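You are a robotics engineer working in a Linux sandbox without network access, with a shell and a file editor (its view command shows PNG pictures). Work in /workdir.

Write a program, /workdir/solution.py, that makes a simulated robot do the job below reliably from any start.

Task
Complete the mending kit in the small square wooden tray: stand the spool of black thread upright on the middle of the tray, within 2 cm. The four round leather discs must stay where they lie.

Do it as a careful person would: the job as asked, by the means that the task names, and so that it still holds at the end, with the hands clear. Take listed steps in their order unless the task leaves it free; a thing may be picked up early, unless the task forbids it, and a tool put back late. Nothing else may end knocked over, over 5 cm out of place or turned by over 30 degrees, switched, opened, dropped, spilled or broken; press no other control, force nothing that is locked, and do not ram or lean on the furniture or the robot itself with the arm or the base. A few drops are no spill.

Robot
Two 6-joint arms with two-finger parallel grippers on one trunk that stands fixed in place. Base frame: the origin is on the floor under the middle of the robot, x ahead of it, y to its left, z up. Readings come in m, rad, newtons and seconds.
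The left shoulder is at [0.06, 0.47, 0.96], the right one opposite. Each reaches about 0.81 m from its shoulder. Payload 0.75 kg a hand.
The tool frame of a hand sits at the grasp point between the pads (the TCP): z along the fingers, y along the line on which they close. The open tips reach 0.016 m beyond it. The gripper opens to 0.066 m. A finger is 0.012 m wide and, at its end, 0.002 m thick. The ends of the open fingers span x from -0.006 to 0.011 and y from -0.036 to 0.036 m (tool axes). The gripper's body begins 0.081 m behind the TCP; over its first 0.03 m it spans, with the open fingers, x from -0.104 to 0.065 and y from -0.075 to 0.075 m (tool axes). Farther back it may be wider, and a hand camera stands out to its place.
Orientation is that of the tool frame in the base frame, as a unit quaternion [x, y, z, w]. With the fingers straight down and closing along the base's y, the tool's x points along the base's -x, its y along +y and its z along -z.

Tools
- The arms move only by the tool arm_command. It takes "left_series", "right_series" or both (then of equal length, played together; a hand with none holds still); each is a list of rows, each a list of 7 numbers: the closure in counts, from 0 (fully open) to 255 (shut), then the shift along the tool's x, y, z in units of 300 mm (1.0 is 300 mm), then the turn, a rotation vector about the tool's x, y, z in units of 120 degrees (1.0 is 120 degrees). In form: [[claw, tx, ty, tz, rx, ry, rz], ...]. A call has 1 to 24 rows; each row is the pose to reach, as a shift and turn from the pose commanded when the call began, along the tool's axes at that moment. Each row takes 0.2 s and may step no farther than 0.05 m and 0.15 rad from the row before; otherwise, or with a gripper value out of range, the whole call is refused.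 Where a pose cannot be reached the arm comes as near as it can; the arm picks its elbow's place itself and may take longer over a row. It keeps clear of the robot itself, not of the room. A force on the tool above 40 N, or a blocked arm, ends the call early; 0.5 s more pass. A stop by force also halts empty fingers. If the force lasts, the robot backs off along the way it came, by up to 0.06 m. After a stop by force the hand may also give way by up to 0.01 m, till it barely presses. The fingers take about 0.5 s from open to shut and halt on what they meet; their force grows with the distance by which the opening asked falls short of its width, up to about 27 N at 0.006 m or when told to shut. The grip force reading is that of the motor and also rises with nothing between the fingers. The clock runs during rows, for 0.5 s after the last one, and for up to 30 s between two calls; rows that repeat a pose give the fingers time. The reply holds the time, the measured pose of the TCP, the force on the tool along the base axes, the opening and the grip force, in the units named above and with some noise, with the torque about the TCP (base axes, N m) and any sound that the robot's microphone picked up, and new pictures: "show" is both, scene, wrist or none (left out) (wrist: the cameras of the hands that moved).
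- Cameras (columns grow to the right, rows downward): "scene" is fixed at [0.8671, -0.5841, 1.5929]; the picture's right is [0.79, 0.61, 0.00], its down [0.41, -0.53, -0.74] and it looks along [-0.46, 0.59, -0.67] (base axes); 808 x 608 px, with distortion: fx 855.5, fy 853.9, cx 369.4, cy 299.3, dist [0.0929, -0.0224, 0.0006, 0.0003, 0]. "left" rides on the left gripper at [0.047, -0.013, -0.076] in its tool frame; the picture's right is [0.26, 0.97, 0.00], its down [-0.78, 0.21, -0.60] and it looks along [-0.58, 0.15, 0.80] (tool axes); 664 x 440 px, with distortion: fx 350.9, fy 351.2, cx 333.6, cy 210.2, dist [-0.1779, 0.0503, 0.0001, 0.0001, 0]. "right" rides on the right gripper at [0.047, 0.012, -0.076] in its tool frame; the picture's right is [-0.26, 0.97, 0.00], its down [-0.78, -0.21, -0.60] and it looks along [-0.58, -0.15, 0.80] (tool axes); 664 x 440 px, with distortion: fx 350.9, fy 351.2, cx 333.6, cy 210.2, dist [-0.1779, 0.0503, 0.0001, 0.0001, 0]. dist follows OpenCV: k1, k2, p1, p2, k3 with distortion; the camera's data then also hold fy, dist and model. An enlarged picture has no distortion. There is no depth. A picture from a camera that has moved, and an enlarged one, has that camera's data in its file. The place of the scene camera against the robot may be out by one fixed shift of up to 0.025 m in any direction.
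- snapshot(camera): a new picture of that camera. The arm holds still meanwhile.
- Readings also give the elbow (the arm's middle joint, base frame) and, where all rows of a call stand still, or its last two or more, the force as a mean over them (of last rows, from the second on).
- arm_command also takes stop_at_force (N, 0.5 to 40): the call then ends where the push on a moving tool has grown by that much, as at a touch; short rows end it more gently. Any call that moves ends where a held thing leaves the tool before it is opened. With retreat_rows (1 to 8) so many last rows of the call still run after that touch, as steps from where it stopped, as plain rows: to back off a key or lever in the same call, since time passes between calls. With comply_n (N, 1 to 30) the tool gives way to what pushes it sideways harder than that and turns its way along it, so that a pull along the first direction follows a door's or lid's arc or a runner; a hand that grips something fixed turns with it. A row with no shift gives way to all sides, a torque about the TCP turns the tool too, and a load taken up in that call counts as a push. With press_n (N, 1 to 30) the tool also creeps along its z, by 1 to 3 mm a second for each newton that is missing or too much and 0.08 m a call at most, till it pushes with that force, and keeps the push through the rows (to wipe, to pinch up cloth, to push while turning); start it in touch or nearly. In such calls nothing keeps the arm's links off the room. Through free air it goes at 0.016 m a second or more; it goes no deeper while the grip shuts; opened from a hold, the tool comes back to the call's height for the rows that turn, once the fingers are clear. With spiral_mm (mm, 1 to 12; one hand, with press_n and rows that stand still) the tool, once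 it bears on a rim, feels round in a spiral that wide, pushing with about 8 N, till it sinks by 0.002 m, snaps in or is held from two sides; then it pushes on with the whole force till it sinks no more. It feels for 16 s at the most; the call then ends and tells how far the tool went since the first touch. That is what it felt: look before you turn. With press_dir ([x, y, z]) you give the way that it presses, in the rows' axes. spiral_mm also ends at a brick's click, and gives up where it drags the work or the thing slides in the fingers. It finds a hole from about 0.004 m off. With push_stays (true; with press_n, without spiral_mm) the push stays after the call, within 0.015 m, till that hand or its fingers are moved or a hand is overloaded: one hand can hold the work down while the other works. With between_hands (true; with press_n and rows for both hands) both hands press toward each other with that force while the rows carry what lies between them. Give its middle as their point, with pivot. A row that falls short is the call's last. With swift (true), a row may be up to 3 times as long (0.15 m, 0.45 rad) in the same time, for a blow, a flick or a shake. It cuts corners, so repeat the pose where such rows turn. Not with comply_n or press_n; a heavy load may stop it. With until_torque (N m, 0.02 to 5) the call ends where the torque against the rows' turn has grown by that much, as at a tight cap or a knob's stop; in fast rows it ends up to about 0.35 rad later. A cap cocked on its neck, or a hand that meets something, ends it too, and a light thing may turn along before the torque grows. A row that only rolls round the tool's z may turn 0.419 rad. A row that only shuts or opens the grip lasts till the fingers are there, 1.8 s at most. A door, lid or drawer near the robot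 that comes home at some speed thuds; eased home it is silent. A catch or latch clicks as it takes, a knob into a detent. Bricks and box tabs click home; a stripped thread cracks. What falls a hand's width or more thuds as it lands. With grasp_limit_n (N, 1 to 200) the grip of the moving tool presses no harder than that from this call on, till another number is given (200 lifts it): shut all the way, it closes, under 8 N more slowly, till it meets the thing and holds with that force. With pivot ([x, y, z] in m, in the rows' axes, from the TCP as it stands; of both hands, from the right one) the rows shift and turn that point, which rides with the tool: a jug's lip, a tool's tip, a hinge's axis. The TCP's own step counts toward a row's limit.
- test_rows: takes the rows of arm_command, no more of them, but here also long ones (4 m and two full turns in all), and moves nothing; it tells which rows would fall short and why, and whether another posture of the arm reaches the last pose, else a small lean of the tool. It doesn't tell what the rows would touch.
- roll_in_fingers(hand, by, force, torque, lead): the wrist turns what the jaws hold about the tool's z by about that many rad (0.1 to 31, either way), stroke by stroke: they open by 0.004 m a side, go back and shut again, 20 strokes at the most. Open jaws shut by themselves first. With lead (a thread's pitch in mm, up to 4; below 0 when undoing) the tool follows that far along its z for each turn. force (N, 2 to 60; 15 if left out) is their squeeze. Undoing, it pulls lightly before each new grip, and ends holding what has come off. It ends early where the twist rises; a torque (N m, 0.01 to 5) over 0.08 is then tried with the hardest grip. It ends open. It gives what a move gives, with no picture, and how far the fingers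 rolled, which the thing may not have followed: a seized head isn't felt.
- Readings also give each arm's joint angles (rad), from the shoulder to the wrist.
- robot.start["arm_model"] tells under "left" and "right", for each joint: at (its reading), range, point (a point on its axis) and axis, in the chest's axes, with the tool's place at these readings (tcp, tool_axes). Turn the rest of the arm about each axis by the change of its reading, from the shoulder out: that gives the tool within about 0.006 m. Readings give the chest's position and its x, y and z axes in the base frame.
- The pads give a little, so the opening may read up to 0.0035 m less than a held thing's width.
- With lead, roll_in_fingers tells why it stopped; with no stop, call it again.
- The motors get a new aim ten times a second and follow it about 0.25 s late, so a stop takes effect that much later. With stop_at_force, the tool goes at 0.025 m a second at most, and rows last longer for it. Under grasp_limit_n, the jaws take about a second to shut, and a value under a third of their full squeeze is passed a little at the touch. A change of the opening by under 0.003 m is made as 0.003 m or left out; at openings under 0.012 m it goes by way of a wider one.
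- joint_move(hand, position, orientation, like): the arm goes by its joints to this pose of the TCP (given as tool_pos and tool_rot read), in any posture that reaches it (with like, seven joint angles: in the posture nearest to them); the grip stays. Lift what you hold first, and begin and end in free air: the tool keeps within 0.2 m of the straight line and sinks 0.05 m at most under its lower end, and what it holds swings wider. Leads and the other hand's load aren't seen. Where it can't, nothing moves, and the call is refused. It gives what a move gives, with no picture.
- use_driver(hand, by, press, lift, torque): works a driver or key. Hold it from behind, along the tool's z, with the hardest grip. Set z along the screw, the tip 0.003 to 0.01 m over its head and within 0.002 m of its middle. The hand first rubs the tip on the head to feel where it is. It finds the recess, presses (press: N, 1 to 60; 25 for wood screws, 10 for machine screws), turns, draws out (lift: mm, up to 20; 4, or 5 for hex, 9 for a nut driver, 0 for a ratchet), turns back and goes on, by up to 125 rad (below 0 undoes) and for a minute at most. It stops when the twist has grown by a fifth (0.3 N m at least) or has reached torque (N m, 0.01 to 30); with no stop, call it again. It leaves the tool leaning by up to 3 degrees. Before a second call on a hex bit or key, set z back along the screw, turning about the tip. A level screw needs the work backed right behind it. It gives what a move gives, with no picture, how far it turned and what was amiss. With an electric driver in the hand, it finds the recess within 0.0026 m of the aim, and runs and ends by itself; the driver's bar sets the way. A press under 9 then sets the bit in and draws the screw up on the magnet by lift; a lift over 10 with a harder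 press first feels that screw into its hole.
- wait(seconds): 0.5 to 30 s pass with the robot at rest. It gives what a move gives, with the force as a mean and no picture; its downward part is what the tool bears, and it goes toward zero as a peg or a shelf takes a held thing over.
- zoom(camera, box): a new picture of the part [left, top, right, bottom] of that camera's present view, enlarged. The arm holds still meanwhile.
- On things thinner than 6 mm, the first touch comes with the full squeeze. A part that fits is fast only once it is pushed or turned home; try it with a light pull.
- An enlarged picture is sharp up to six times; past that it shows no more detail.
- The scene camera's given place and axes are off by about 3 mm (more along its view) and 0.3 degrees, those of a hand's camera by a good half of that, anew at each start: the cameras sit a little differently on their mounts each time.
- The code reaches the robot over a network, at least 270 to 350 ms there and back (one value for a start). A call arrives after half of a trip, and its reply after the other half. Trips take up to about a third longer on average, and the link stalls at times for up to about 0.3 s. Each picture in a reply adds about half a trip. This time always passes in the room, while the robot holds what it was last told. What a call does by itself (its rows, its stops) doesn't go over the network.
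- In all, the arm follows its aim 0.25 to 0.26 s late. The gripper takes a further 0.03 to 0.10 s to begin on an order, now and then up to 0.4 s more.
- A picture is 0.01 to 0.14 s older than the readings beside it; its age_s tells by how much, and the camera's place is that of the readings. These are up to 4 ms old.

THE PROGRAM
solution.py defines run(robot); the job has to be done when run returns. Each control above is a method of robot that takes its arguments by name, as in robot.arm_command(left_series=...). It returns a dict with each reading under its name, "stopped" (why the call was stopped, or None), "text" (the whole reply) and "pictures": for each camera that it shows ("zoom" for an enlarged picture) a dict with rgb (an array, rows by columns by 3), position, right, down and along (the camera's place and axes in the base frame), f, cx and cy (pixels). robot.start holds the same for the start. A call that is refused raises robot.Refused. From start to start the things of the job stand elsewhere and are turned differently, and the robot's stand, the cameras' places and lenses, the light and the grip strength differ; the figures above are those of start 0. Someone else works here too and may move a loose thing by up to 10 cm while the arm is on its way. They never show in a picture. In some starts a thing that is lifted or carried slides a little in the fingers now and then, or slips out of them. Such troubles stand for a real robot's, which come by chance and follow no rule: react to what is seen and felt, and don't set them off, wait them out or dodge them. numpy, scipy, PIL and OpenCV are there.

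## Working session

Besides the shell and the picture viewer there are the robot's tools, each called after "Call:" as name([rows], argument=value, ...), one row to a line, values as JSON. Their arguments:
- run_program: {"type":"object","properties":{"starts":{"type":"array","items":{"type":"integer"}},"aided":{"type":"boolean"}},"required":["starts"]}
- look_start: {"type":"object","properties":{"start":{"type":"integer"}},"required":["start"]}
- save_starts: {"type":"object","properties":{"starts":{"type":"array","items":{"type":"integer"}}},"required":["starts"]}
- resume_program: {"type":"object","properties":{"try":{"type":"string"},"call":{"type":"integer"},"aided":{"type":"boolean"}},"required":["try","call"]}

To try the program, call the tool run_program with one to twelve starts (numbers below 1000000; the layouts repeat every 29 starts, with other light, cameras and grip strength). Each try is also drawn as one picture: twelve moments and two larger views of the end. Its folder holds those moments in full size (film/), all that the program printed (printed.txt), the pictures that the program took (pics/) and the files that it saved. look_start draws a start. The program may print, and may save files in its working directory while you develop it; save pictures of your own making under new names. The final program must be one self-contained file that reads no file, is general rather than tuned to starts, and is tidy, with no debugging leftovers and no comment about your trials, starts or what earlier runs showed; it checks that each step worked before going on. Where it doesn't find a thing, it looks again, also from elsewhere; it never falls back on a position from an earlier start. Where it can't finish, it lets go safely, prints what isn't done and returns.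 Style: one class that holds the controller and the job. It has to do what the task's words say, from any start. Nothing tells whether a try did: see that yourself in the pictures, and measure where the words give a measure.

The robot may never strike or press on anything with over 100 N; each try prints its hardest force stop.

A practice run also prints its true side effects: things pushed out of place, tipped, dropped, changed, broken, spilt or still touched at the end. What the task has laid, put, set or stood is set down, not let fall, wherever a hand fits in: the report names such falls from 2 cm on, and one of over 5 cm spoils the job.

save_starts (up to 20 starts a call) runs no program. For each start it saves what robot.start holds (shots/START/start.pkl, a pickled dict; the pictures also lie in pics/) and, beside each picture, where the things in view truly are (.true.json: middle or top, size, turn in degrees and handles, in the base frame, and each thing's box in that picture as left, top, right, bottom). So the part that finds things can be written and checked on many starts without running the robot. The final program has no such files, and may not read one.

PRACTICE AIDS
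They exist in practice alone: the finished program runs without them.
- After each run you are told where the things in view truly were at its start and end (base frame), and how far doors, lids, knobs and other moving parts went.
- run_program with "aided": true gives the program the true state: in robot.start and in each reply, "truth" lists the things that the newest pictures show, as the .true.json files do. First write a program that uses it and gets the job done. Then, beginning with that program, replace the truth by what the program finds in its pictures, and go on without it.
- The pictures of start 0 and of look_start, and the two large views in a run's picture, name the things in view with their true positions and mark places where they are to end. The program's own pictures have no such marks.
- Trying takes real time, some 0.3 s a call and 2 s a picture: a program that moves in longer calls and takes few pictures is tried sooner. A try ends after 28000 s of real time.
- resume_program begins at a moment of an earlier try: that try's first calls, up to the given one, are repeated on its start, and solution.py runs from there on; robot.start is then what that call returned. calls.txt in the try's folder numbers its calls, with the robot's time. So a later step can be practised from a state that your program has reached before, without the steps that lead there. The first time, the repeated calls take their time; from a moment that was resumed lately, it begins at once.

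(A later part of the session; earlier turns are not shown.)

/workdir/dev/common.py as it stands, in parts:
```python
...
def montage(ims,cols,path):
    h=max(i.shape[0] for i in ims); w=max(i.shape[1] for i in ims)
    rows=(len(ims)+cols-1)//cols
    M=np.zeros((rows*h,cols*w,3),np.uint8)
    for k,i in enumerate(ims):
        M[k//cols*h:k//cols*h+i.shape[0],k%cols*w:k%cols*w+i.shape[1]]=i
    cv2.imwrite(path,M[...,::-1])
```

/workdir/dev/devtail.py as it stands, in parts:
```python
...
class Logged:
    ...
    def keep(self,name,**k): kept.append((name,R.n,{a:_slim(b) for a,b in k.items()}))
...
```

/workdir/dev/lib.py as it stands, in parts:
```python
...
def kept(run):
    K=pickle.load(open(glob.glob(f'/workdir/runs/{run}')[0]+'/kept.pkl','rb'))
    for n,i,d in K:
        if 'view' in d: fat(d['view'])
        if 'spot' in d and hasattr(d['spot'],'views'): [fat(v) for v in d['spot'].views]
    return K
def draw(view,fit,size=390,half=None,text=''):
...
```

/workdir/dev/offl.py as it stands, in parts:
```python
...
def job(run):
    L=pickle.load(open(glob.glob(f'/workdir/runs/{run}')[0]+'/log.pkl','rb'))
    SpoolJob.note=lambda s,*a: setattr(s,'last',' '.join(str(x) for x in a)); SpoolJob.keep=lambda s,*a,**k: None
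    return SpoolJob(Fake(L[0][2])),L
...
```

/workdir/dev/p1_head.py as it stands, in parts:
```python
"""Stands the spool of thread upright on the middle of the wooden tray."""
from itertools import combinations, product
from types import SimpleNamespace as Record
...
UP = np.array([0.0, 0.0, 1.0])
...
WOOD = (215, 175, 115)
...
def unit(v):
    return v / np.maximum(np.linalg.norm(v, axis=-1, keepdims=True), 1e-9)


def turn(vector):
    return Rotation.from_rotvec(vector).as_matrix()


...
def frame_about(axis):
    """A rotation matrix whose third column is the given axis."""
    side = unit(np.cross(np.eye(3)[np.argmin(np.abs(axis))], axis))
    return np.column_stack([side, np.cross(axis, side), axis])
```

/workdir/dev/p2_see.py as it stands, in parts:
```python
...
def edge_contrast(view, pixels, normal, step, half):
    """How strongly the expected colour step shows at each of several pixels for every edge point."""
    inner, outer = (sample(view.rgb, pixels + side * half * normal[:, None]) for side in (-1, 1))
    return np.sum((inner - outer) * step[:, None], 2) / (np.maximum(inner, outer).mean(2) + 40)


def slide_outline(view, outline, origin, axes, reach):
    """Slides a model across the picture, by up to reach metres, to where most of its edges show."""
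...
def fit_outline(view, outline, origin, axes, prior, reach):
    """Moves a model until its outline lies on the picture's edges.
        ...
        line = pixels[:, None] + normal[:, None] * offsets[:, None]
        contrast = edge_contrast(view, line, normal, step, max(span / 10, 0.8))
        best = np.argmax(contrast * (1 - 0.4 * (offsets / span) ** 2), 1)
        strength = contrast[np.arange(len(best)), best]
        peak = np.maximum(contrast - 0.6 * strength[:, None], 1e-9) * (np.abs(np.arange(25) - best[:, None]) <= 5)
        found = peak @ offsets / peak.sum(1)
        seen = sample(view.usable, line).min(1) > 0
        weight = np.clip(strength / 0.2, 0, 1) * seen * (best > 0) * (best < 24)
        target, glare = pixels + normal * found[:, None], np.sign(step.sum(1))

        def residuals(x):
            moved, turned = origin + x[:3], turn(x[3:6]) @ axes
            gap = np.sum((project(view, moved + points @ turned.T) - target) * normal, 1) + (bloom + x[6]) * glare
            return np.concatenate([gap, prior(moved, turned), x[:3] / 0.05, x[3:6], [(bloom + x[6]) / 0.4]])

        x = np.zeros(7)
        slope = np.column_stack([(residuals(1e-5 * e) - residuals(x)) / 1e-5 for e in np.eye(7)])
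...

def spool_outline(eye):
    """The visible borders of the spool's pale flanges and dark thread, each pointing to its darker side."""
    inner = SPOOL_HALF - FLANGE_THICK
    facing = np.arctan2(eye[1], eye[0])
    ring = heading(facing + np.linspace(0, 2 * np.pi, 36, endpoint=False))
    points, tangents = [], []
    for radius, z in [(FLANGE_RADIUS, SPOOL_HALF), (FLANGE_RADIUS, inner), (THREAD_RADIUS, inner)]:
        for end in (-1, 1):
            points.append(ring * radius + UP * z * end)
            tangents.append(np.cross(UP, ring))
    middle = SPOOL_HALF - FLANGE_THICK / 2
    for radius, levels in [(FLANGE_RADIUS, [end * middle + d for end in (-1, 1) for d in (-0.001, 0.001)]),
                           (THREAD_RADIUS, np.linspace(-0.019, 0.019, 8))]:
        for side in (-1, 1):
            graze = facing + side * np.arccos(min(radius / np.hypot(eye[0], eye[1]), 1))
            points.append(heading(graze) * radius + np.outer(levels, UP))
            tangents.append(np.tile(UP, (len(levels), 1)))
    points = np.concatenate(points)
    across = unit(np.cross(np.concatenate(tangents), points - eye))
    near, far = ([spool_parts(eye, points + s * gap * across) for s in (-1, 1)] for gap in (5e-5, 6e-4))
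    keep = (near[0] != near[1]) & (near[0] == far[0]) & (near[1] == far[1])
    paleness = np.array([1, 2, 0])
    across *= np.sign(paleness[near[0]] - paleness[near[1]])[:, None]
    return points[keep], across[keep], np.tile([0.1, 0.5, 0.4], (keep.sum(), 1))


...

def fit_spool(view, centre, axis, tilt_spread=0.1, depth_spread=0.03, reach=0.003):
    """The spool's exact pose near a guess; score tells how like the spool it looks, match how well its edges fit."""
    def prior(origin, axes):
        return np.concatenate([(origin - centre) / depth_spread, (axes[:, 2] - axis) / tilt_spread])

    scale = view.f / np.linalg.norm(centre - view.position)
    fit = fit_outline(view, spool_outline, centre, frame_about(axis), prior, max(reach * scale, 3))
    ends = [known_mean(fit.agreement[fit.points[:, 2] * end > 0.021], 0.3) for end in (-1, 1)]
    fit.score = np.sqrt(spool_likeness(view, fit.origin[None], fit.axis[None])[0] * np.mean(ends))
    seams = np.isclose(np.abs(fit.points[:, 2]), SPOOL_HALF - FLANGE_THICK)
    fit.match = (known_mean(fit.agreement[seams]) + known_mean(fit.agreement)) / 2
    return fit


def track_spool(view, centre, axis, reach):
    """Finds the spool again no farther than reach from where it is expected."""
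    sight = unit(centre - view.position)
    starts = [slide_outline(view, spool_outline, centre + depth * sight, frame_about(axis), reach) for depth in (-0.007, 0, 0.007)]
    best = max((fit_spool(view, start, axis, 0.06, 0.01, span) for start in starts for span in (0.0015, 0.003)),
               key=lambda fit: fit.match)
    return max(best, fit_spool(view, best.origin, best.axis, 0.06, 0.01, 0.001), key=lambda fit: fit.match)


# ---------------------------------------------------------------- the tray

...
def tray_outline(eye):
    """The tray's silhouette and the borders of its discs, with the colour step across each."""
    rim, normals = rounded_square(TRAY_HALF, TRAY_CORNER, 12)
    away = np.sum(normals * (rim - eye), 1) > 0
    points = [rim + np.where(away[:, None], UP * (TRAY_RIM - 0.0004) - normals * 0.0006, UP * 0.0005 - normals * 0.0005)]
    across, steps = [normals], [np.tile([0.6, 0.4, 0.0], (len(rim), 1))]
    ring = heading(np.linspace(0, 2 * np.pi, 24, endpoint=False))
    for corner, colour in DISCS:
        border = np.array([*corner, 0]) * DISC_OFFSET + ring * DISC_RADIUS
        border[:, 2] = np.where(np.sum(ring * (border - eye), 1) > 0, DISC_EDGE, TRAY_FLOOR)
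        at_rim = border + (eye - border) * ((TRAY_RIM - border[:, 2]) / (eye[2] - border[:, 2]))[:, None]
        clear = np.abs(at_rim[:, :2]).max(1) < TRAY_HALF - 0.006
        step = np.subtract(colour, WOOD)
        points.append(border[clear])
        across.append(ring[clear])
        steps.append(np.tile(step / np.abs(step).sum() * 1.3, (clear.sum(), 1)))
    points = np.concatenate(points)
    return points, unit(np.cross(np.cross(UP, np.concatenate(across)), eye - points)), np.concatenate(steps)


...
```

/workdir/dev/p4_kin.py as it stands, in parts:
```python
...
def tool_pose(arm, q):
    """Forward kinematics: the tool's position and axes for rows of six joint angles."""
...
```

```bash
cd /workdir/dev && cat > t_cal2.py <<'E'
from offl import *
def truth_of(L):
    sp=tr=None
    for n,k,x in L:
        for t in x.get('truth',[]) or []:
            if t['name']=='thread spool' and sp is None: sp=np.array(t['centre'])
            if t['name']=='wooden tray' and 'top' in t and tr is None: tr=np.array(t['top'])-[0,0,.004]
    return sp,tr
def sightings(run):
    J,L=job(run); K=kept(run); sp,tr=truth_of(L); S=[]
    for n,i,d in K:
        if n=='load': break
        if n in('sfit','fit','tray') and d['fit'] is not None:
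            v,f=d['view'],d['fit']; flat=not hasattr(f,'match') and not hasattr(f,'seams')
            if not flat and getattr(f,'match',1)<.62: continue
            p,r=v.tool; sight=unit(f.origin-v.position); fl=unit(sight*[1,1,0])
            S.append(Record(i=i,joints=v.joints,origin=(f.origin-p)@r,axis=f.axis@r,place=tr if flat else sp,flat=flat,sw=frame_about(sight)/[.0015,.0015,.02*np.linalg.norm(f.origin-v.position)],tw=np.column_stack([fl,np.cross(UP,fl)])/((.008,.008) if flat else (.04,.015))))
    hand=[x for x in L[:S[0].i+1] if x[0]=='arm_command'][-1][1]
    return J.arms['right_series' in hand],S
if __name__=='__main__':
  for run in sys.argv[1:]:
    arm,S=sightings(run); Q=np.array([s.joints for s in S])
    for name,mask in [('joints',np.r_[np.ones(6),np.zeros(6)]),('tool',np.r_[np.zeros(6),np.ones(6)]),('both',np.ones(12))]:
        def res(x):
            x=x*mask; P,R=tool_pose(arm,Q+x[:6]); P=P+R@x[6:9]; R=R@turn(x[9:])
            return np.append([np.append((p+r@s.origin-s.place)@s.sw,r@s.axis@s.tw) for s,p,r in zip(S,P,R)],x/np.r_[[.05]*6,[.02]*3,[.05]*3])
        x=least_squares(res,np.zeros(12),loss='soft_l1').x*mask; r=res(x)[:-12].reshape(-1,5)
        P,R=tool_pose(arm,Q+x[:6]); P=P+R@x[6:9]; dP=P-tool_pose(arm,Q)[0]
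        print(run,name,len(S),'rms',np.sqrt((r**2).mean(0)).round(1),'j',np.degrees(x[:6]).round(1),'t',(x[6:9]*1000).round(),np.degrees(x[9:]).round(1),'dTCP',(dP[[3,-1]]*1000).round().tolist())
E
python t_cal2.py 012_start5 012_start14 012_start25 012_start11 012_start12 011_start7 011_start9
```

```text
012_start5 joints 11 rms [0.5 0.7 1.2 0.7 0.6] j [ 0.6 -2.   4.1 -1.3 -3.5 -2.2] t [0. 0. 0.] [0. 0. 0.] dTCP [[-1.0, -0.0, -2.0], [-9.0, 11.0, -1.0]]
012_start5 tool 11 rms [0.8 1.1 1.5 0.7 0.9] j [ 0. -0.  0.  0. -0. -0.] t [ 5.  7. -5.] [ 1.6 -1.7 -1.5] dTCP [[-9.0, 1.0, 5.0], [-6.0, 8.0, -1.0]]
012_start5 both 11 rms [0.3 0.7 1.1 0.3 0.6] j [ 1.2  0.1  0.  -2.1 -0.8 -1.1] t [ 6. -5. -3.] [-0.8 -0.8 -1.1] dTCP [[-4.0, -3.0, 1.0], [-10.0, 11.0, -1.0]]
012_start14 joints 13 rms [1.  2.1 1.8 1.4 0.5] j [ 1.2 -1.3  2.7 -2.8 -4.1 -4.7] t [0. 0. 0.] [0. 0. 0.] dTCP [[1.0, 2.0, -3.0], [-6.0, 17.0, 5.0]]
012_start14 tool 13 rms [1.4 3.  1.8 0.9 1.4] j [ 0. -0.  0. -0. -0. -0.] t [  5.  17. -10.] [ 3.5 -3.8 -2.1] dTCP [[-15.0, 10.0, 10.0], [-11.0, 17.0, 5.0]]
012_start14 both 13 rms [0.5 1.5 1.4 0.7 0.5] j [ 0.8 -0.1 -0.1 -2.6 -2.1 -2.5] t [11.  5. -7.] [ 0.2 -1.  -2.5] dTCP [[-7.0, 2.0, 7.0], [-12.0, 18.0, 5.0]]
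012_start25 joints 13 rms [0.6 0.7 1.1 0.8 0.4] j [-0.7 -1.5  2.5  2.  -0.6  3.6] t [0. 0. 0.] [0. 0. 0.] dTCP [[-4.0, -7.0, -1.0], [-1.0, -5.0, 5.0]]
012_start25 tool 13 rms [1.8 1.2 0.9 1.4 0.5] j [ 0.  0.  0. -0.  0. -0.] t [ 5. -0. -6.] [-1.9  0.8  4.6] dTCP [[-5.0, -4.0, 5.0], [-2.0, -8.0, 2.0]]
012_start25 both 13 rms [0.2 0.3 0.9 0.6 0.4] j [-1.2 -0.4 -0.1  2.2  1.5  1.6] t [4. 4. 0.] [ 0.  -0.8  1.6] dTCP [[-5.0, -5.0, 2.0], [-3.0, -8.0, 5.0]]
012_start11 joints 13 rms [0.7 0.6 0.8 0.7 0.9] j [ 0.5 -0.4  0.7 -2.3  0.6 -3.7] t [0. 0. 0.] [0. 0. 0.] dTCP [[0.0, -6.0, -0.0], [-2.0, -1.0, 2.0]]
012_start11 tool 13 rms [2.2 1.1 0.8 1.  1.2] j [ 0.  0.  0.  0. -0.  0.] t [ 2. -1. -0.] [ 2.5  0.7 -3. ] dTCP [[-1.0, -2.0, 0.0], [-2.0, -0.0, -1.0]]
012_start11 both 13 rms [0.6 0.5 0.8 0.4 0.8] j [ 0.9 -0.2 -0.6 -2.6  1.7 -1.9] t [ 4. -3.  4.] [-0.4 -0.4 -1.9] dTCP [[-1.0, -8.0, 0.0], [-2.0, -1.0, 1.0]]
012_start12 joints 53 rms [1.3 2.6 1.4 2.5 0.8] j [ 1.1 -2.6  4.6 -1.5 -5.   0.8] t [0. 0. 0.] [0. 0. 0.] dTCP [[-5.0, 1.0, -1.0], [-12.0, 21.0, 4.0]]
012_start12 tool 53 rms [1.4 2.3 2.1 0.7 1.6] j [ 0.  0. -0.  0.  0. -0.] t [ 8. 15. -4.] [ 2.1 -4.5  1.5] dTCP [[-16.0, 7.0, 4.0], [-7.0, 16.0, -4.0]]
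012_start12 both 53 rms [0.8 1.2 2.6 0.6 1. ] j [-0.5  0.4 -1.2 -0.1 -1.4  0.1] t [17. 16.  1.] [ 1.8 -2.3  0.1] dTCP [[-13.0, 8.0, 2.0], [-1.0, 18.0, -10.0]]
011_start7 joints 12 rms [1.  1.3 1.1 0.9 0.4] j [-2.4 -0.8  1.8  5.4 -3.2  2.3] t [0. 0. 0.] [0. 0. 0.] dTCP [[0.0, -5.0, -3.0], [-5.0, -8.0, -5.0]]
011_start7 tool 12 rms [2.1 2.9 0.9 1.7 1.1] j [ 0. -0. -0.  0. -0.  0.] t [ 2. -7.  3.] [-5.2 -3.3  4.5] dTCP [[-7.0, -3.0, -3.0], [-7.0, -2.0, -3.0]]
011_start7 both 12 rms [0.4 1.  0.9 0.6 0.4] j [-0.8 -0.2 -1.8  4.2 -0.   1.3] t [  5. -13.  12.] [-1.2 -0.6  1.3] dTCP [[-5.0, -4.0, -1.0], [-6.0, -4.0, -5.0]]
011_start9 joints 13 rms [1.2 0.9 1.3 1.5 0.4] j [-0.  -2.   3.7  1.4 -5.1 -0.9] t [0. 0. 0.] [0. 0. 0.] dTCP [[-2.0, 6.0, 1.0], [-7.0, 7.0, 3.0]]
011_start9 tool 13 rms [2.2 1.9 1.5 0.5 1.2] j [ 0. -0.  0.  0.  0.  0.] t [ 6.  8. -6.] [-1.4 -4.4  0.4] dTCP [[-10.0, 0.0, 4.0], [-8.0, 8.0, 2.0]]
011_start9 both 13 rms [0.3 0.5 1.2 0.5 0.4] j [ 1.9 -1.5  0.9  0.2 -2.5 -0.5] t [  9. -17.   7.] [-1.2 -1.1 -0.5] dTCP [[-6.0, -2.0, 2.0], [-8.0, 7.0, 2.0]]
```

```bash
cd /workdir/dev && cat > t_tru.py <<'E'
from offl import *
run=sys.argv[1]; a,b=int(sys.argv[2]),int(sys.argv[3]); hand=sys.argv[4] if len(sys.argv)>4 else 'right'
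J,L=job(run)
for i,(n,k,x) in enumerate(L):
    if a<=i<=b:
        t=[t for t in x.get('truth',[]) or [] if t['name']=='thread spool']
        R=Rotation.from_quat(x[hand+'_tool_rot']).as_matrix(); p=np.array(x[hand+'_tool_pos'])
        s=''
        if t and x.get('pictures'): t=t[0]; s='c %s rel %s tilt %s yaw %s'%(t['centre'],((t['centre']-p)@R*1000).round(),t.get('tilt'),t.get('yaw'))
        if s or x.get('stopped') or len(sys.argv)>5: print(i,n[:5],'%.1f'%x['clock'],p.round(3),'lean %.0f'%np.degrees(np.arccos(-R[2,2])),x[hand+'_grip_width'],x[hand+'_grasp_force'],s,x.get('stopped') or '')
E
python t_tru.py 012_start5 26 90
```

```text
Traceback (most recent call last):
  File "/workdir/dev/t_tru.py", line 7, in <module>
    R=Rotation.from_quat(x[hand+'_tool_rot']).as_matrix(); p=np.array(x[hand+'_tool_pos'])
                         ~^^^^^^^^^^^^^^^^^^
KeyError: 'right_tool_rot'
```

```bash
cd /workdir/dev && python - <<'E'
s=open('t_tru.py').read()
s=s.replace("        t=[t for t in x.get('truth',[]) or [] if t['name']=='thread spool']\n","        t=[t for t in x.get('truth',[]) or [] if t['name']=='thread spool']\n        x={**last,**x} if 'clock' not in x or hand+'_tool_rot' not in x else x; last={k:v for k,v in x.items() if k not in('pictures','stopped')}\n")
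s=s.replace("    if a<=i<=b:\n","    if True:\n").replace("        if s or x.get('stopped') or len(sys.argv)>5:","        if a<=i<=b and (s or x.get('stopped') or len(sys.argv)>5):")
open('t_tru.py','w').write(s)
E
python t_tru.py 012_start5 26 90
```

```text
26 snaps 45.2 [ 0.624 -0.137  0.835] lean 55 0.0371 0.0 c [0.67, -0.134, 0.778] rel [22.  8. 70.] tilt 0 yaw 171.0 
28 snaps 48.5 [ 0.656 -0.14   0.815] lean 55 0.0371 0.1 c [0.67, -0.134, 0.778] rel [23.  7. 32.] tilt 0 yaw 171.0 
30 snaps 51.3 [ 0.675 -0.142  0.797] lean 55 0.0371 0.1 c [0.67, -0.134, 0.778] rel [19.  7.  6.] tilt 0 yaw 171.0 
32 snaps 53.9 [ 0.681 -0.144  0.803] lean 55 0.0371 0.0 c [0.67, -0.134, 0.778] rel [27.  8.  4.] tilt 0 yaw 171.0 
34 snaps 56.5 [ 0.681 -0.144  0.802] lean 55 0.015 32.5 c [0.67, -0.134, 0.778] rel [27.  8.  4.] tilt 1 yaw 171.0 
37 snaps 65.6 [0.334 0.071 0.906] lean 14 0.0147 32.7 c [0.317, 0.057, 0.893] rel [24.  3.  7.] tilt 40 yaw -132.0 
38 snaps 65.6 [0.334 0.071 0.906] lean 14 0.0147 32.7 c [0.317, 0.057, 0.892] rel [24.  3.  8.] tilt 40 yaw -132.0 
40 snaps 72.4 [0.481 0.065 0.844] lean 61 0.0136 32.8 c [0.467, 0.073, 0.821] rel [25. 11.  1.] tilt 14 yaw -167.0 
46 snaps 93.5 [0.331 0.07  0.9  ] lean 14 0.0136 33.3 c [0.313, 0.057, 0.89] rel [24.  5.  5.] tilt 34 yaw -132.0 
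47 snaps 93.5 [0.331 0.07  0.9  ] lean 14 0.0136 33.3 c [0.313, 0.057, 0.889] rel [24.  5.  6.] tilt 34 yaw -132.0 
49 snaps 100.2 [0.481 0.063 0.842] lean 60 0.0136 33.2 c [0.467, 0.071, 0.819] rel [25. 11.  1.] tilt 13 yaw -168.0 
55 snaps 121.5 [0.331 0.07  0.903] lean 14 0.0133 32.8 c [0.313, 0.056, 0.893] rel [24.  5.  5.] tilt 34 yaw -136.0 
56 snaps 121.5 [0.331 0.07  0.903] lean 14 0.0133 32.8 c [0.313, 0.056, 0.893] rel [24.  5.  5.] tilt 34 yaw -136.0 
58 snaps 128.5 [0.478 0.065 0.84 ] lean 60 0.0133 33.1 c [0.463, 0.073, 0.818] rel [26. 12. -0.] tilt 13 yaw -171.0 
64 snaps 149.4 [0.33  0.069 0.902] lean 14 0.0123 32.6 c [0.309, 0.051, 0.9] rel [27.  5. -4.] tilt 40 yaw -141.0 
65 snaps 149.4 [0.33  0.069 0.902] lean 14 0.0123 32.6 c [0.309, 0.051, 0.9] rel [27.  5. -4.] tilt 40 yaw -141.0 
67 snaps 156.2 [0.478 0.064 0.843] lean 61 0.0123 33.0 c [0.455, 0.071, 0.823] rel [28. 12. -9.] tilt 8 yaw -175.0 
73 snaps 177.0 [0.33  0.068 0.902] lean 14 0.0088 32.9 c [0.305, 0.046, 0.914] rel [ 30.   5. -19.] tilt 38 yaw -139.0 
74 snaps 177.0 [0.33  0.068 0.902] lean 14 0.0088 32.9 c [0.305, 0.046, 0.914] rel [ 30.   5. -19.] tilt 38 yaw -139.0 
76 snaps 183.8 [0.48  0.063 0.841] lean 61 0.0088 33.4 c [0.443, 0.065, 0.825] rel [ 31.  10. -24.] tilt 9 yaw -173.0 
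82 snaps 204.7 [0.33  0.069 0.906] lean 14 0.0088 32.9 c [0.304, 0.046, 0.918] rel [ 30.   5. -20.] tilt 39 yaw -139.0 
83 snaps 204.7 [0.33  0.069 0.906] lean 14 0.0088 32.9 c [0.304, 0.046, 0.918] rel [ 30.   5. -20.] tilt 39 yaw -139.0 
85 snaps 211.4 [0.48  0.062 0.84 ] lean 60 0.0088 33.0 c [0.442, 0.064, 0.825] rel [ 31.  10. -24.] tilt 8 yaw -173.0 
```

```bash
cd /workdir/dev && python - <<'E'
s=open('p2_see.py').read()
s=s.replace('''    return np.sum((inner - outer) * step[:, None], 2) / (np.maximum(inner, outer).mean(2) + 40)
''','''    contrast = np.sum((inner - outer) * step[:, None, :3], 2) / (np.maximum(inner, outer).mean(2) + 40)
    return np.maximum(contrast, -step[:, None, 3] * contrast) - (step[:, None, 3] == 0) * np.maximum(-contrast, 0)
''')
s=s.replace("np.sign(step.sum(1))","np.sign(step[:, :3].sum(1))")
s=s.replace('''def spool_outline(eye):
    """The visible borders of the spool's pale flanges and dark thread, each pointing to its darker side."""''','''def spool_outline(eye, reverse=0.0):
    """The visible borders of the spool's pale flanges and dark thread, each pointing to its darker side.

    Against the background, a step the other way round counts by the share reverse.
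    """''')
s=s.replace('''    return points[keep], across[keep], np.tile([0.1, 0.5, 0.4], (keep.sum(), 1))''','''    steps = np.column_stack([np.tile([0.1, 0.5, 0.4], (len(points), 1)), reverse * (near[0] * near[1] == 0)])
    return points[keep], across[keep], steps[keep]''')
s=s.replace("def fit_spool(view, centre, axis, tilt_spread=0.1, depth_spread=0.03, reach=0.003):","def fit_spool(view, centre, axis, tilt_spread=0.1, depth_spread=0.03, reach=0.003, outline=spool_outline):")
s=s.replace("fit = fit_outline(view, spool_outline, centre,","fit = fit_outline(view, outline, centre,")
a=s.index('def track_spool'); b=s.index('# ---------------------------------------------------------------- the tray')
s=s[:a]+'''def track_spool(view, centre, axis, reach, reverse=0.6):
    """Finds the spool again no farther than reach from where it is expected."""
    sight, outline = unit(centre - view.position), partial(spool_outline, reverse=reverse)
    starts = [slide_outline(view, outline, centre + depth * sight, frame_about(axis), reach) for depth in (-0.007, 0, 0.007)]
    best = max((fit_spool(view, start, axis, 0.06, 0.01, span, outline) for start in starts for span in (0.0015, 0.003)),
               key=lambda fit: fit.match)
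    return max(best, fit_spool(view, best.origin, best.axis, 0.06, 0.01, 0.001, outline), key=lambda fit: fit.match)


'''+s[b:]
s=s.replace("[np.tile([0.6, 0.4, 0.0], (len(rim), 1))]","[np.tile([0.6, 0.4, 0.0, 0.0], (len(rim), 1))]")
s=s.replace("step = np.subtract(colour, WOOD)","step = np.append(np.subtract(colour, WOOD), 0)")
open('p2_see.py','w').write(s)
s=open('p1_head.py').read()
s=s.replace("from itertools","from functools import partial\nfrom itertools")
open('p1_head.py','w').write(s)
E
cat > t_trk4.py <<'E'
from t_cal2 import *
rng=np.random.default_rng(0)
def truecal(arm,S):
    Q=np.array([s.joints for s in S])
    def res(x):
        P,R=tool_pose(arm,Q+x[:6]); P=P+R@x[6:9]; R=R@turn(x[9:])
        return np.append([np.append((p+r@s.origin-s.place)@s.sw,r@s.axis@s.tw) for s,p,r in zip(S,P,R)],x/np.r_[[.05]*6,[.02]*3,[.05]*3])
    return least_squares(res,np.zeros(12),loss='soft_l1').x
def cases(run):
    arm,S=sightings(run); x=truecal(arm,S); sp=[s.place for s in S if not s.flat][0]; plan=False
    for n,i,d in kept(run):
        plan|=n=='plan'
        if n=='load': break
        if n=='fit' and plan and d['view'].f<500:
            v=d['view']; P,R=tool_pose(arm,v.joints+x[:6]); P=P+R@x[6:9]; R=R@turn(x[9:])
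            yield i,v,v.tool[0]+v.tool[1]@((sp-P)@R),v.tool[1]@(UP@R)
if __name__=='__main__':
  ims=[]
  for run in sys.argv[1:]:
    for i,v,c,ax in cases(run):
        o=[]
        for rev in (0,.6):
            r=[track_spool(v,c+rng.normal(0,.002,3),ax,.008,rev) for _ in range(4)]; e=np.array([(f.origin+.017*f.axis-c-.017*ax)@v.tool[1] for f in r])*1000
            o.append('%s sd %.1f m %.2f s %.2f'%(e.mean(0).round().astype(int),e.std(0).max(),min(f.match for f in r),min(f.score for f in r)))
        ims.append(draw(v,r[0],260,text=run[9:]+':%d'%i)); print(run[9:],i,*o,sep=' | ')
  montage(ims[:24],6,'m.png')
E
python t_trk4.py 012_start5 012_start12 012_start14 012_start25 011_start25 011_start14
```

```text
5 | 26 | [3 1 4] sd 3.6 m 0.55 s 0.42 | [1 1 5] sd 5.8 m 0.53 s 0.39
5 | 28 | [ 6  2 -2] sd 0.3 m 0.56 s 0.49 | [ 6  1 -4] sd 2.2 m 0.56 s 0.33
5 | 30 | [-1  0  0] sd 0.1 m 0.54 s 0.44 | [3 0 2] sd 3.9 m 0.47 s 0.15
5 | 32 | [-1  0  1] sd 0.8 m 0.58 s 0.44 | [ 5  0 -1] sd 4.1 m 0.67 s 0.18
12 | 34 | [  2   7 -12] sd 3.1 m 0.46 s 0.29 | [-2  5 -4] sd 7.9 m 0.51 s 0.29
12 | 36 | [ 6  5 -6] sd 8.6 m 0.48 s 0.14 | [2 5 9] sd 2.5 m 0.67 s 0.24
12 | 105 | [3 4 4] sd 3.3 m 0.45 s 0.27 | [0 2 9] sd 8.7 m 0.44 s 0.00
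12 | 107 | [3 6 0] sd 10.3 m 0.52 s 0.31 | [ 1  3 13] sd 2.5 m 0.52 s 0.17
12 | 109 | [1 0 9] sd 7.1 m 0.29 s 0.10 | [0 1 6] sd 9.9 m 0.26 s 0.03
12 | 178 | [-3  4 -1] sd 7.8 m 0.41 s 0.30 | [-1  2  8] sd 10.1 m 0.46 s 0.28
12 | 180 | [6 7 0] sd 12.0 m 0.45 s 0.28 | [ 2  3 11] sd 8.3 m 0.54 s 0.30
12 | 182 | [ 2  3 10] sd 8.0 m 0.66 s 0.29 | [ 2  4 13] sd 4.3 m 0.67 s 0.30
14 | 26 | [-1 -1  4] sd 0.1 m 0.79 s 0.55 | [-1  0  4] sd 0.0 m 0.83 s 0.56
14 | 28 | [-1  0  3] sd 0.1 m 0.64 s 0.59 | [-1  0  3] sd 0.1 m 0.69 s 0.60
14 | 30 | [0 1 1] sd 0.0 m 0.65 s 0.62 | [0 1 1] sd 0.0 m 0.67 s 0.63
25 | 26 | [-1 -1  2] sd 0.1 m 0.80 s 0.67 | [-1  0  1] sd 0.1 m 0.82 s 0.66
25 | 28 | [-1  0  1] sd 0.0 m 0.79 s 0.63 | [0 0 0] sd 0.0 m 0.80 s 0.62
25 | 30 | [ 0  0 -1] sd 0.0 m 0.80 s 0.59 | [ 0  0 -1] sd 0.0 m 0.79 s 0.57
25 | 25 | [-2  0  4] sd 0.0 m 0.80 s 0.68 | [-1  0  3] sd 0.1 m 0.81 s 0.67
25 | 27 | [0 0 1] sd 0.2 m 0.80 s 0.66 | [0 0 1] sd 0.0 m 0.80 s 0.65
25 | 29 | [ 0  0 -1] sd 0.0 m 0.65 s 0.53 | [ 0  0 -1] sd 0.0 m 0.63 s 0.52
14 | 25 | [-1 -1  4] sd 0.0 m 0.73 s 0.56 | [-1 -1  4] sd 0.0 m 0.79 s 0.57
14 | 27 | [0 0 2] sd 0.0 m 0.65 s 0.78 | [0 0 2] sd 0.0 m 0.66 s 0.79
14 | 29 | [1 1 1] sd 0.0 m 0.66 s 0.57 | [1 1 1] sd 0.0 m 0.68 s 0.59
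```

View /workdir/dev/m.png

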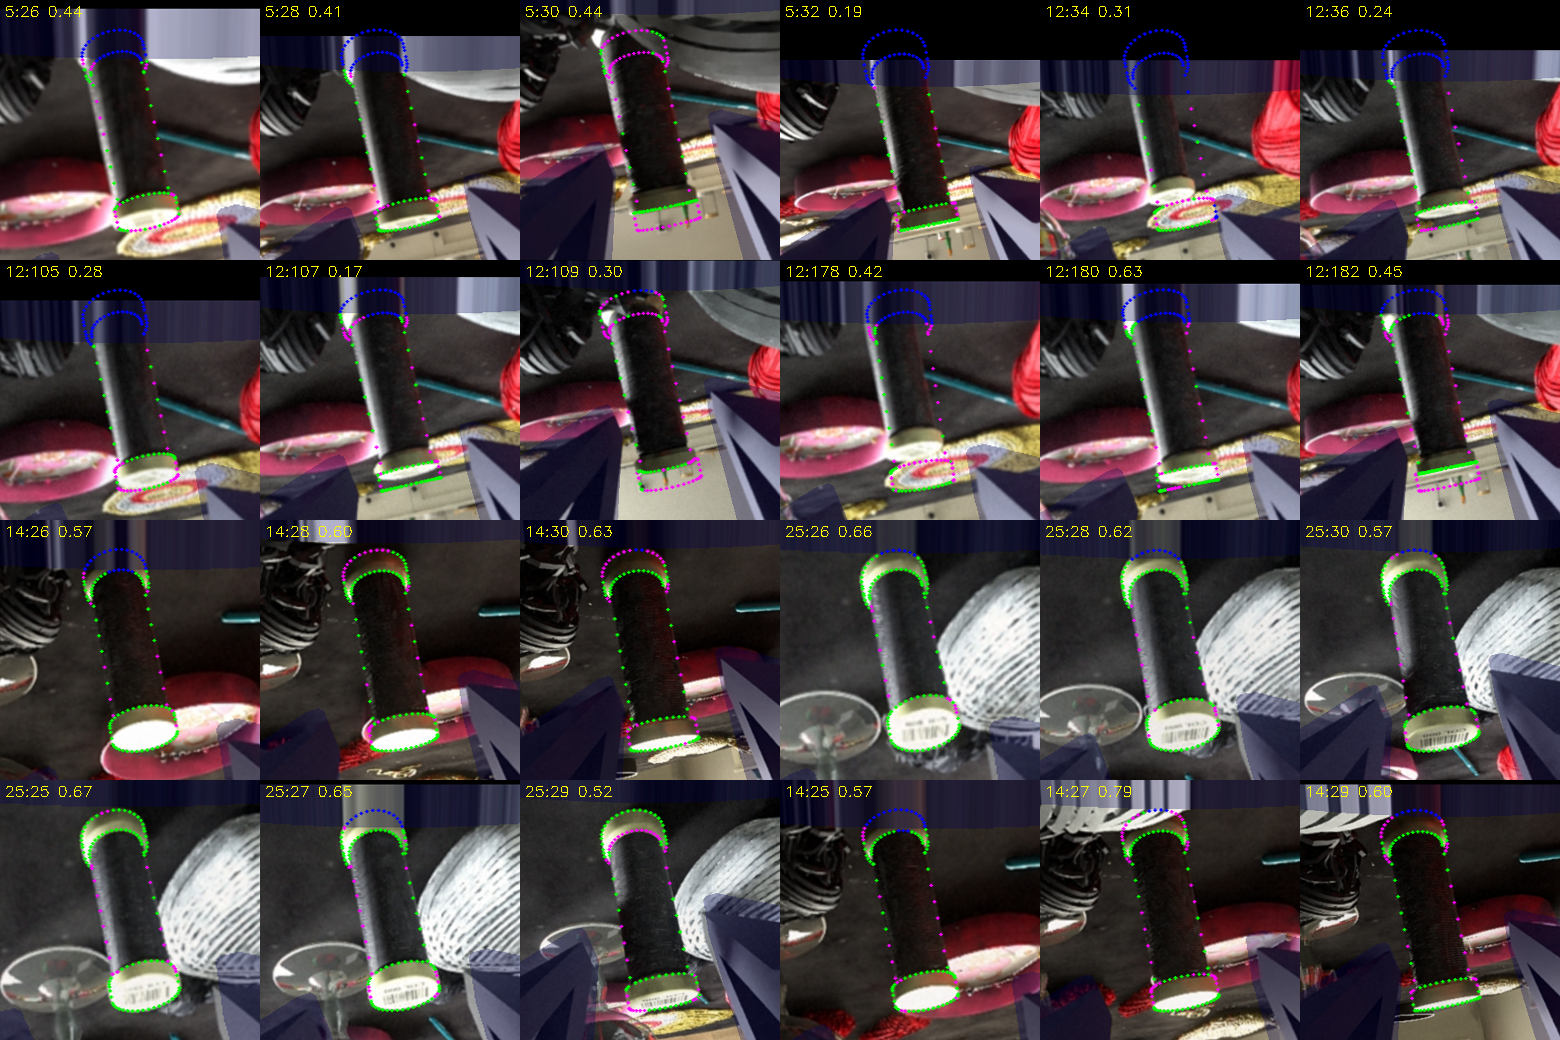

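```bash
cd /workdir/dev && python - <<'E'
s=open('p2_see.py').read()
s=s.replace('''    contrast = np.sum((inner - outer) * step[:, None, :3], 2) / (np.maximum(inner, outer).mean(2) + 40)
    return np.maximum(contrast, -step[:, None, 3] * contrast) - (step[:, None, 3] == 0) * np.maximum(-contrast, 0)
''','''    return np.sum((inner - outer) * step[:, None], 2) / (np.maximum(inner, outer).mean(2) + 40)
''')
s=s.replace("np.sign(step[:, :3].sum(1))","np.sign(step.sum(1))")
s=s.replace('''def spool_outline(eye, reverse=0.0):
    """The visible borders of the spool's pale flanges and dark thread, each pointing to its darker side.

    Against the background, a step the other way round counts by the share reverse.
    """''','''def spool_outline(eye):
    """The visible borders of the spool's pale flanges and dark thread, each pointing to its darker side."""''')
s=s.replace('''    steps = np.column_stack([np.tile([0.1, 0.5, 0.4], (len(points), 1)), reverse * (near[0] * near[1] == 0)])
    return points[keep], across[keep], steps[keep]''','''    return points[keep], across[keep], np.tile([0.1, 0.5, 0.4], (keep.sum(), 1))''')
s=s.replace(", reach=0.003, outline=spool_outline):",", reach=0.003):")
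s=s.replace("fit = fit_outline(view, outline, centre,","fit = fit_outline(view, spool_outline, centre,")
a=s.index('def track_spool'); b=s.index('# ---------------------------------------------------------------- the tray')
s=s[:a]+'''def track_spool(view, centre, axis, reach):
    """Finds the spool again no farther than reach from where it is expected."""
    sight = unit(centre - view.position)
    starts = [slide_outline(view, spool_outline, centre + depth * sight, frame_about(axis), reach) for depth in (-0.007, 0, 0.007)]
    best = max((fit_spool(view, start, axis, 0.06, 0.01, span) for start in starts for span in (0.0015, 0.003)),
               key=lambda fit: fit.match)
    return max(best, fit_spool(view, best.origin, best.axis, 0.06, 0.01, 0.001), key=lambda fit: fit.match)


'''+s[b:]
s=s.replace("[np.tile([0.6, 0.4, 0.0, 0.0], (len(rim), 1))]","[np.tile([0.6, 0.4, 0.0], (len(rim), 1))]")
s=s.replace("step = np.append(np.subtract(colour, WOOD), 0)","step = np.subtract(colour, WOOD)")
open('p2_see.py','w').write(s)
s=open('p1_head.py').read()
s=s.replace("from functools import partial\n","")
open('p1_head.py','w').write(s)
E
cat > t_cv.py <<'E'
from t_cal2 import *
def fitcal(arm,S,sj,st,sr,tcp,decay=.9):
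    Q=np.array([s.joints for s in S]); P0=tool_pose(arm,Q)[0]; k=decay**np.arange(len(S))[::-1,None]
    def res(x):
        P,R=tool_pose(arm,Q+x[:6]); P=P+R@x[6:9]; R=R@turn(x[9:12])
        pl=[np.append(x[12:14] if s.flat else x[14:16],s.place[2]) for s in S]
        return np.concatenate([(np.array([np.append((p+r@s.origin-c)@s.sw,r@s.axis@s.tw) for s,p,r,c in zip(S,P,R,pl)])*k).ravel(),x[:12]/np.r_[sj,[st]*3,[sr]*3],(P-P0).mean(0)/tcp])
    x0=np.zeros(16); x0[12:14]=([s.place for s in S if s.flat]+[np.zeros(3)])[0][:2]; x0[14:]=[s.place for s in S if not s.flat][0][:2]
    return least_squares(res,x0,loss='soft_l1').x
def pred(arm,x,s):
    P,R=tool_pose(arm,s.joints+x[:6]); P=P+R@x[6:9]; R=R@turn(x[9:12]); return ((np.append(x[14:],s.place[2])-P)@R-s.origin)*1000
runs='012_start14 012_start25 012_start11 012_start3 011_start7 011_start9 011_start14 011_start25 011_start5 009_start0'.split()
D=[]
for run in runs:
    try: arm,S=sightings(run)
    except Exception as e: print(run,e); continue
    k=[j for j,s in enumerate(S) if not s.flat and np.linalg.norm(s.origin)<.12]
    if len(k)>1 and k[0]>4: D.append((run,arm,S[:k[0]+3],k[0]))
J6=np.array([0.025, 0.02, 0.025, 0.05, 0.05, 0.05])
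for name,a in [('now',(J6,1e-6,1e-6,1e3)),('tcp',(J6*[1,2,2,1,1,1],1e-6,1e-6,.007)),('both',(J6,.008,.02,.008)),('both2',(J6*.7,.012,.03,.008)),('both3',(J6,.015,.02,1))]:
    E1=[];E2=[];G=[]
    for run,arm,S,k in D:
        x=fitcal(arm,S[:k],*a); E1.append(pred(arm,x,S[k])); G.append((x[14:]-S[k].place[:2])*1000); x=fitcal(arm,S[:k+1],*a); E2.append(pred(arm,x,S[-1]))
    E1,E2=np.array(E1),np.array(E2)
    print(name,len(D),'first: mean',E1.mean(0).round(1),'sd',E1.std(0).round(1),'| last: mean',E2.mean(0).round(1),'sd',E2.std(0).round(1),'| abs',np.abs(G).max(0).round())
E
python t_cv.py; python offl.py 012_start5 012_start12
```

```text
now 9 first: mean [0.3 0.4 1.7] sd [1.6 1.6 1.8] | last: mean [-0.5  0.3  3.2] sd [0.8 1.  0.7] | abs [24. 19.]
tcp 9 first: mean [0.4 0.3 1.7] sd [1.6 1.6 1.7] | last: mean [-0.2  0.1  3.1] sd [1.  1.  0.8] | abs [18.  6.]
both 9 first: mean [ 0.5  0.  -0.4] sd [2.1 1.7 1.8] | last: mean [-0.6 -0.1  2.3] sd [0.4 0.7 0.9] | abs [13.  7.]
both2 9 first: mean [ 0.3 -0.  -1.6] sd [2.6 1.8 2.7] | last: mean [-0.7 -0.2  2. ] sd [0.5 0.6 0.9] | abs [11.  9.]
both3 9 first: mean [0.2 0.2 0.9] sd [2.4 1.7 1.8] | last: mean [-0.7  0.1  2.4] sd [0.5 0.4 0.9] | abs [21. 19.]
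012_start5 plan right lean 56.0 0.017 | gap 0.008 room 0.007 yaw -34 | gap 0.043 room 0.017 yaw -33 true glass/pins/skein [16, 17, 0] 0.9 0.1 0.2
012_start12 plan right lean 52.0 0.017 | gap 0.000 room 0.013 yaw -15 | gap 0.050 room 0.017 yaw -59 true glass/pins/skein [2, 4, 4] 0.7 0.1 0.2
```

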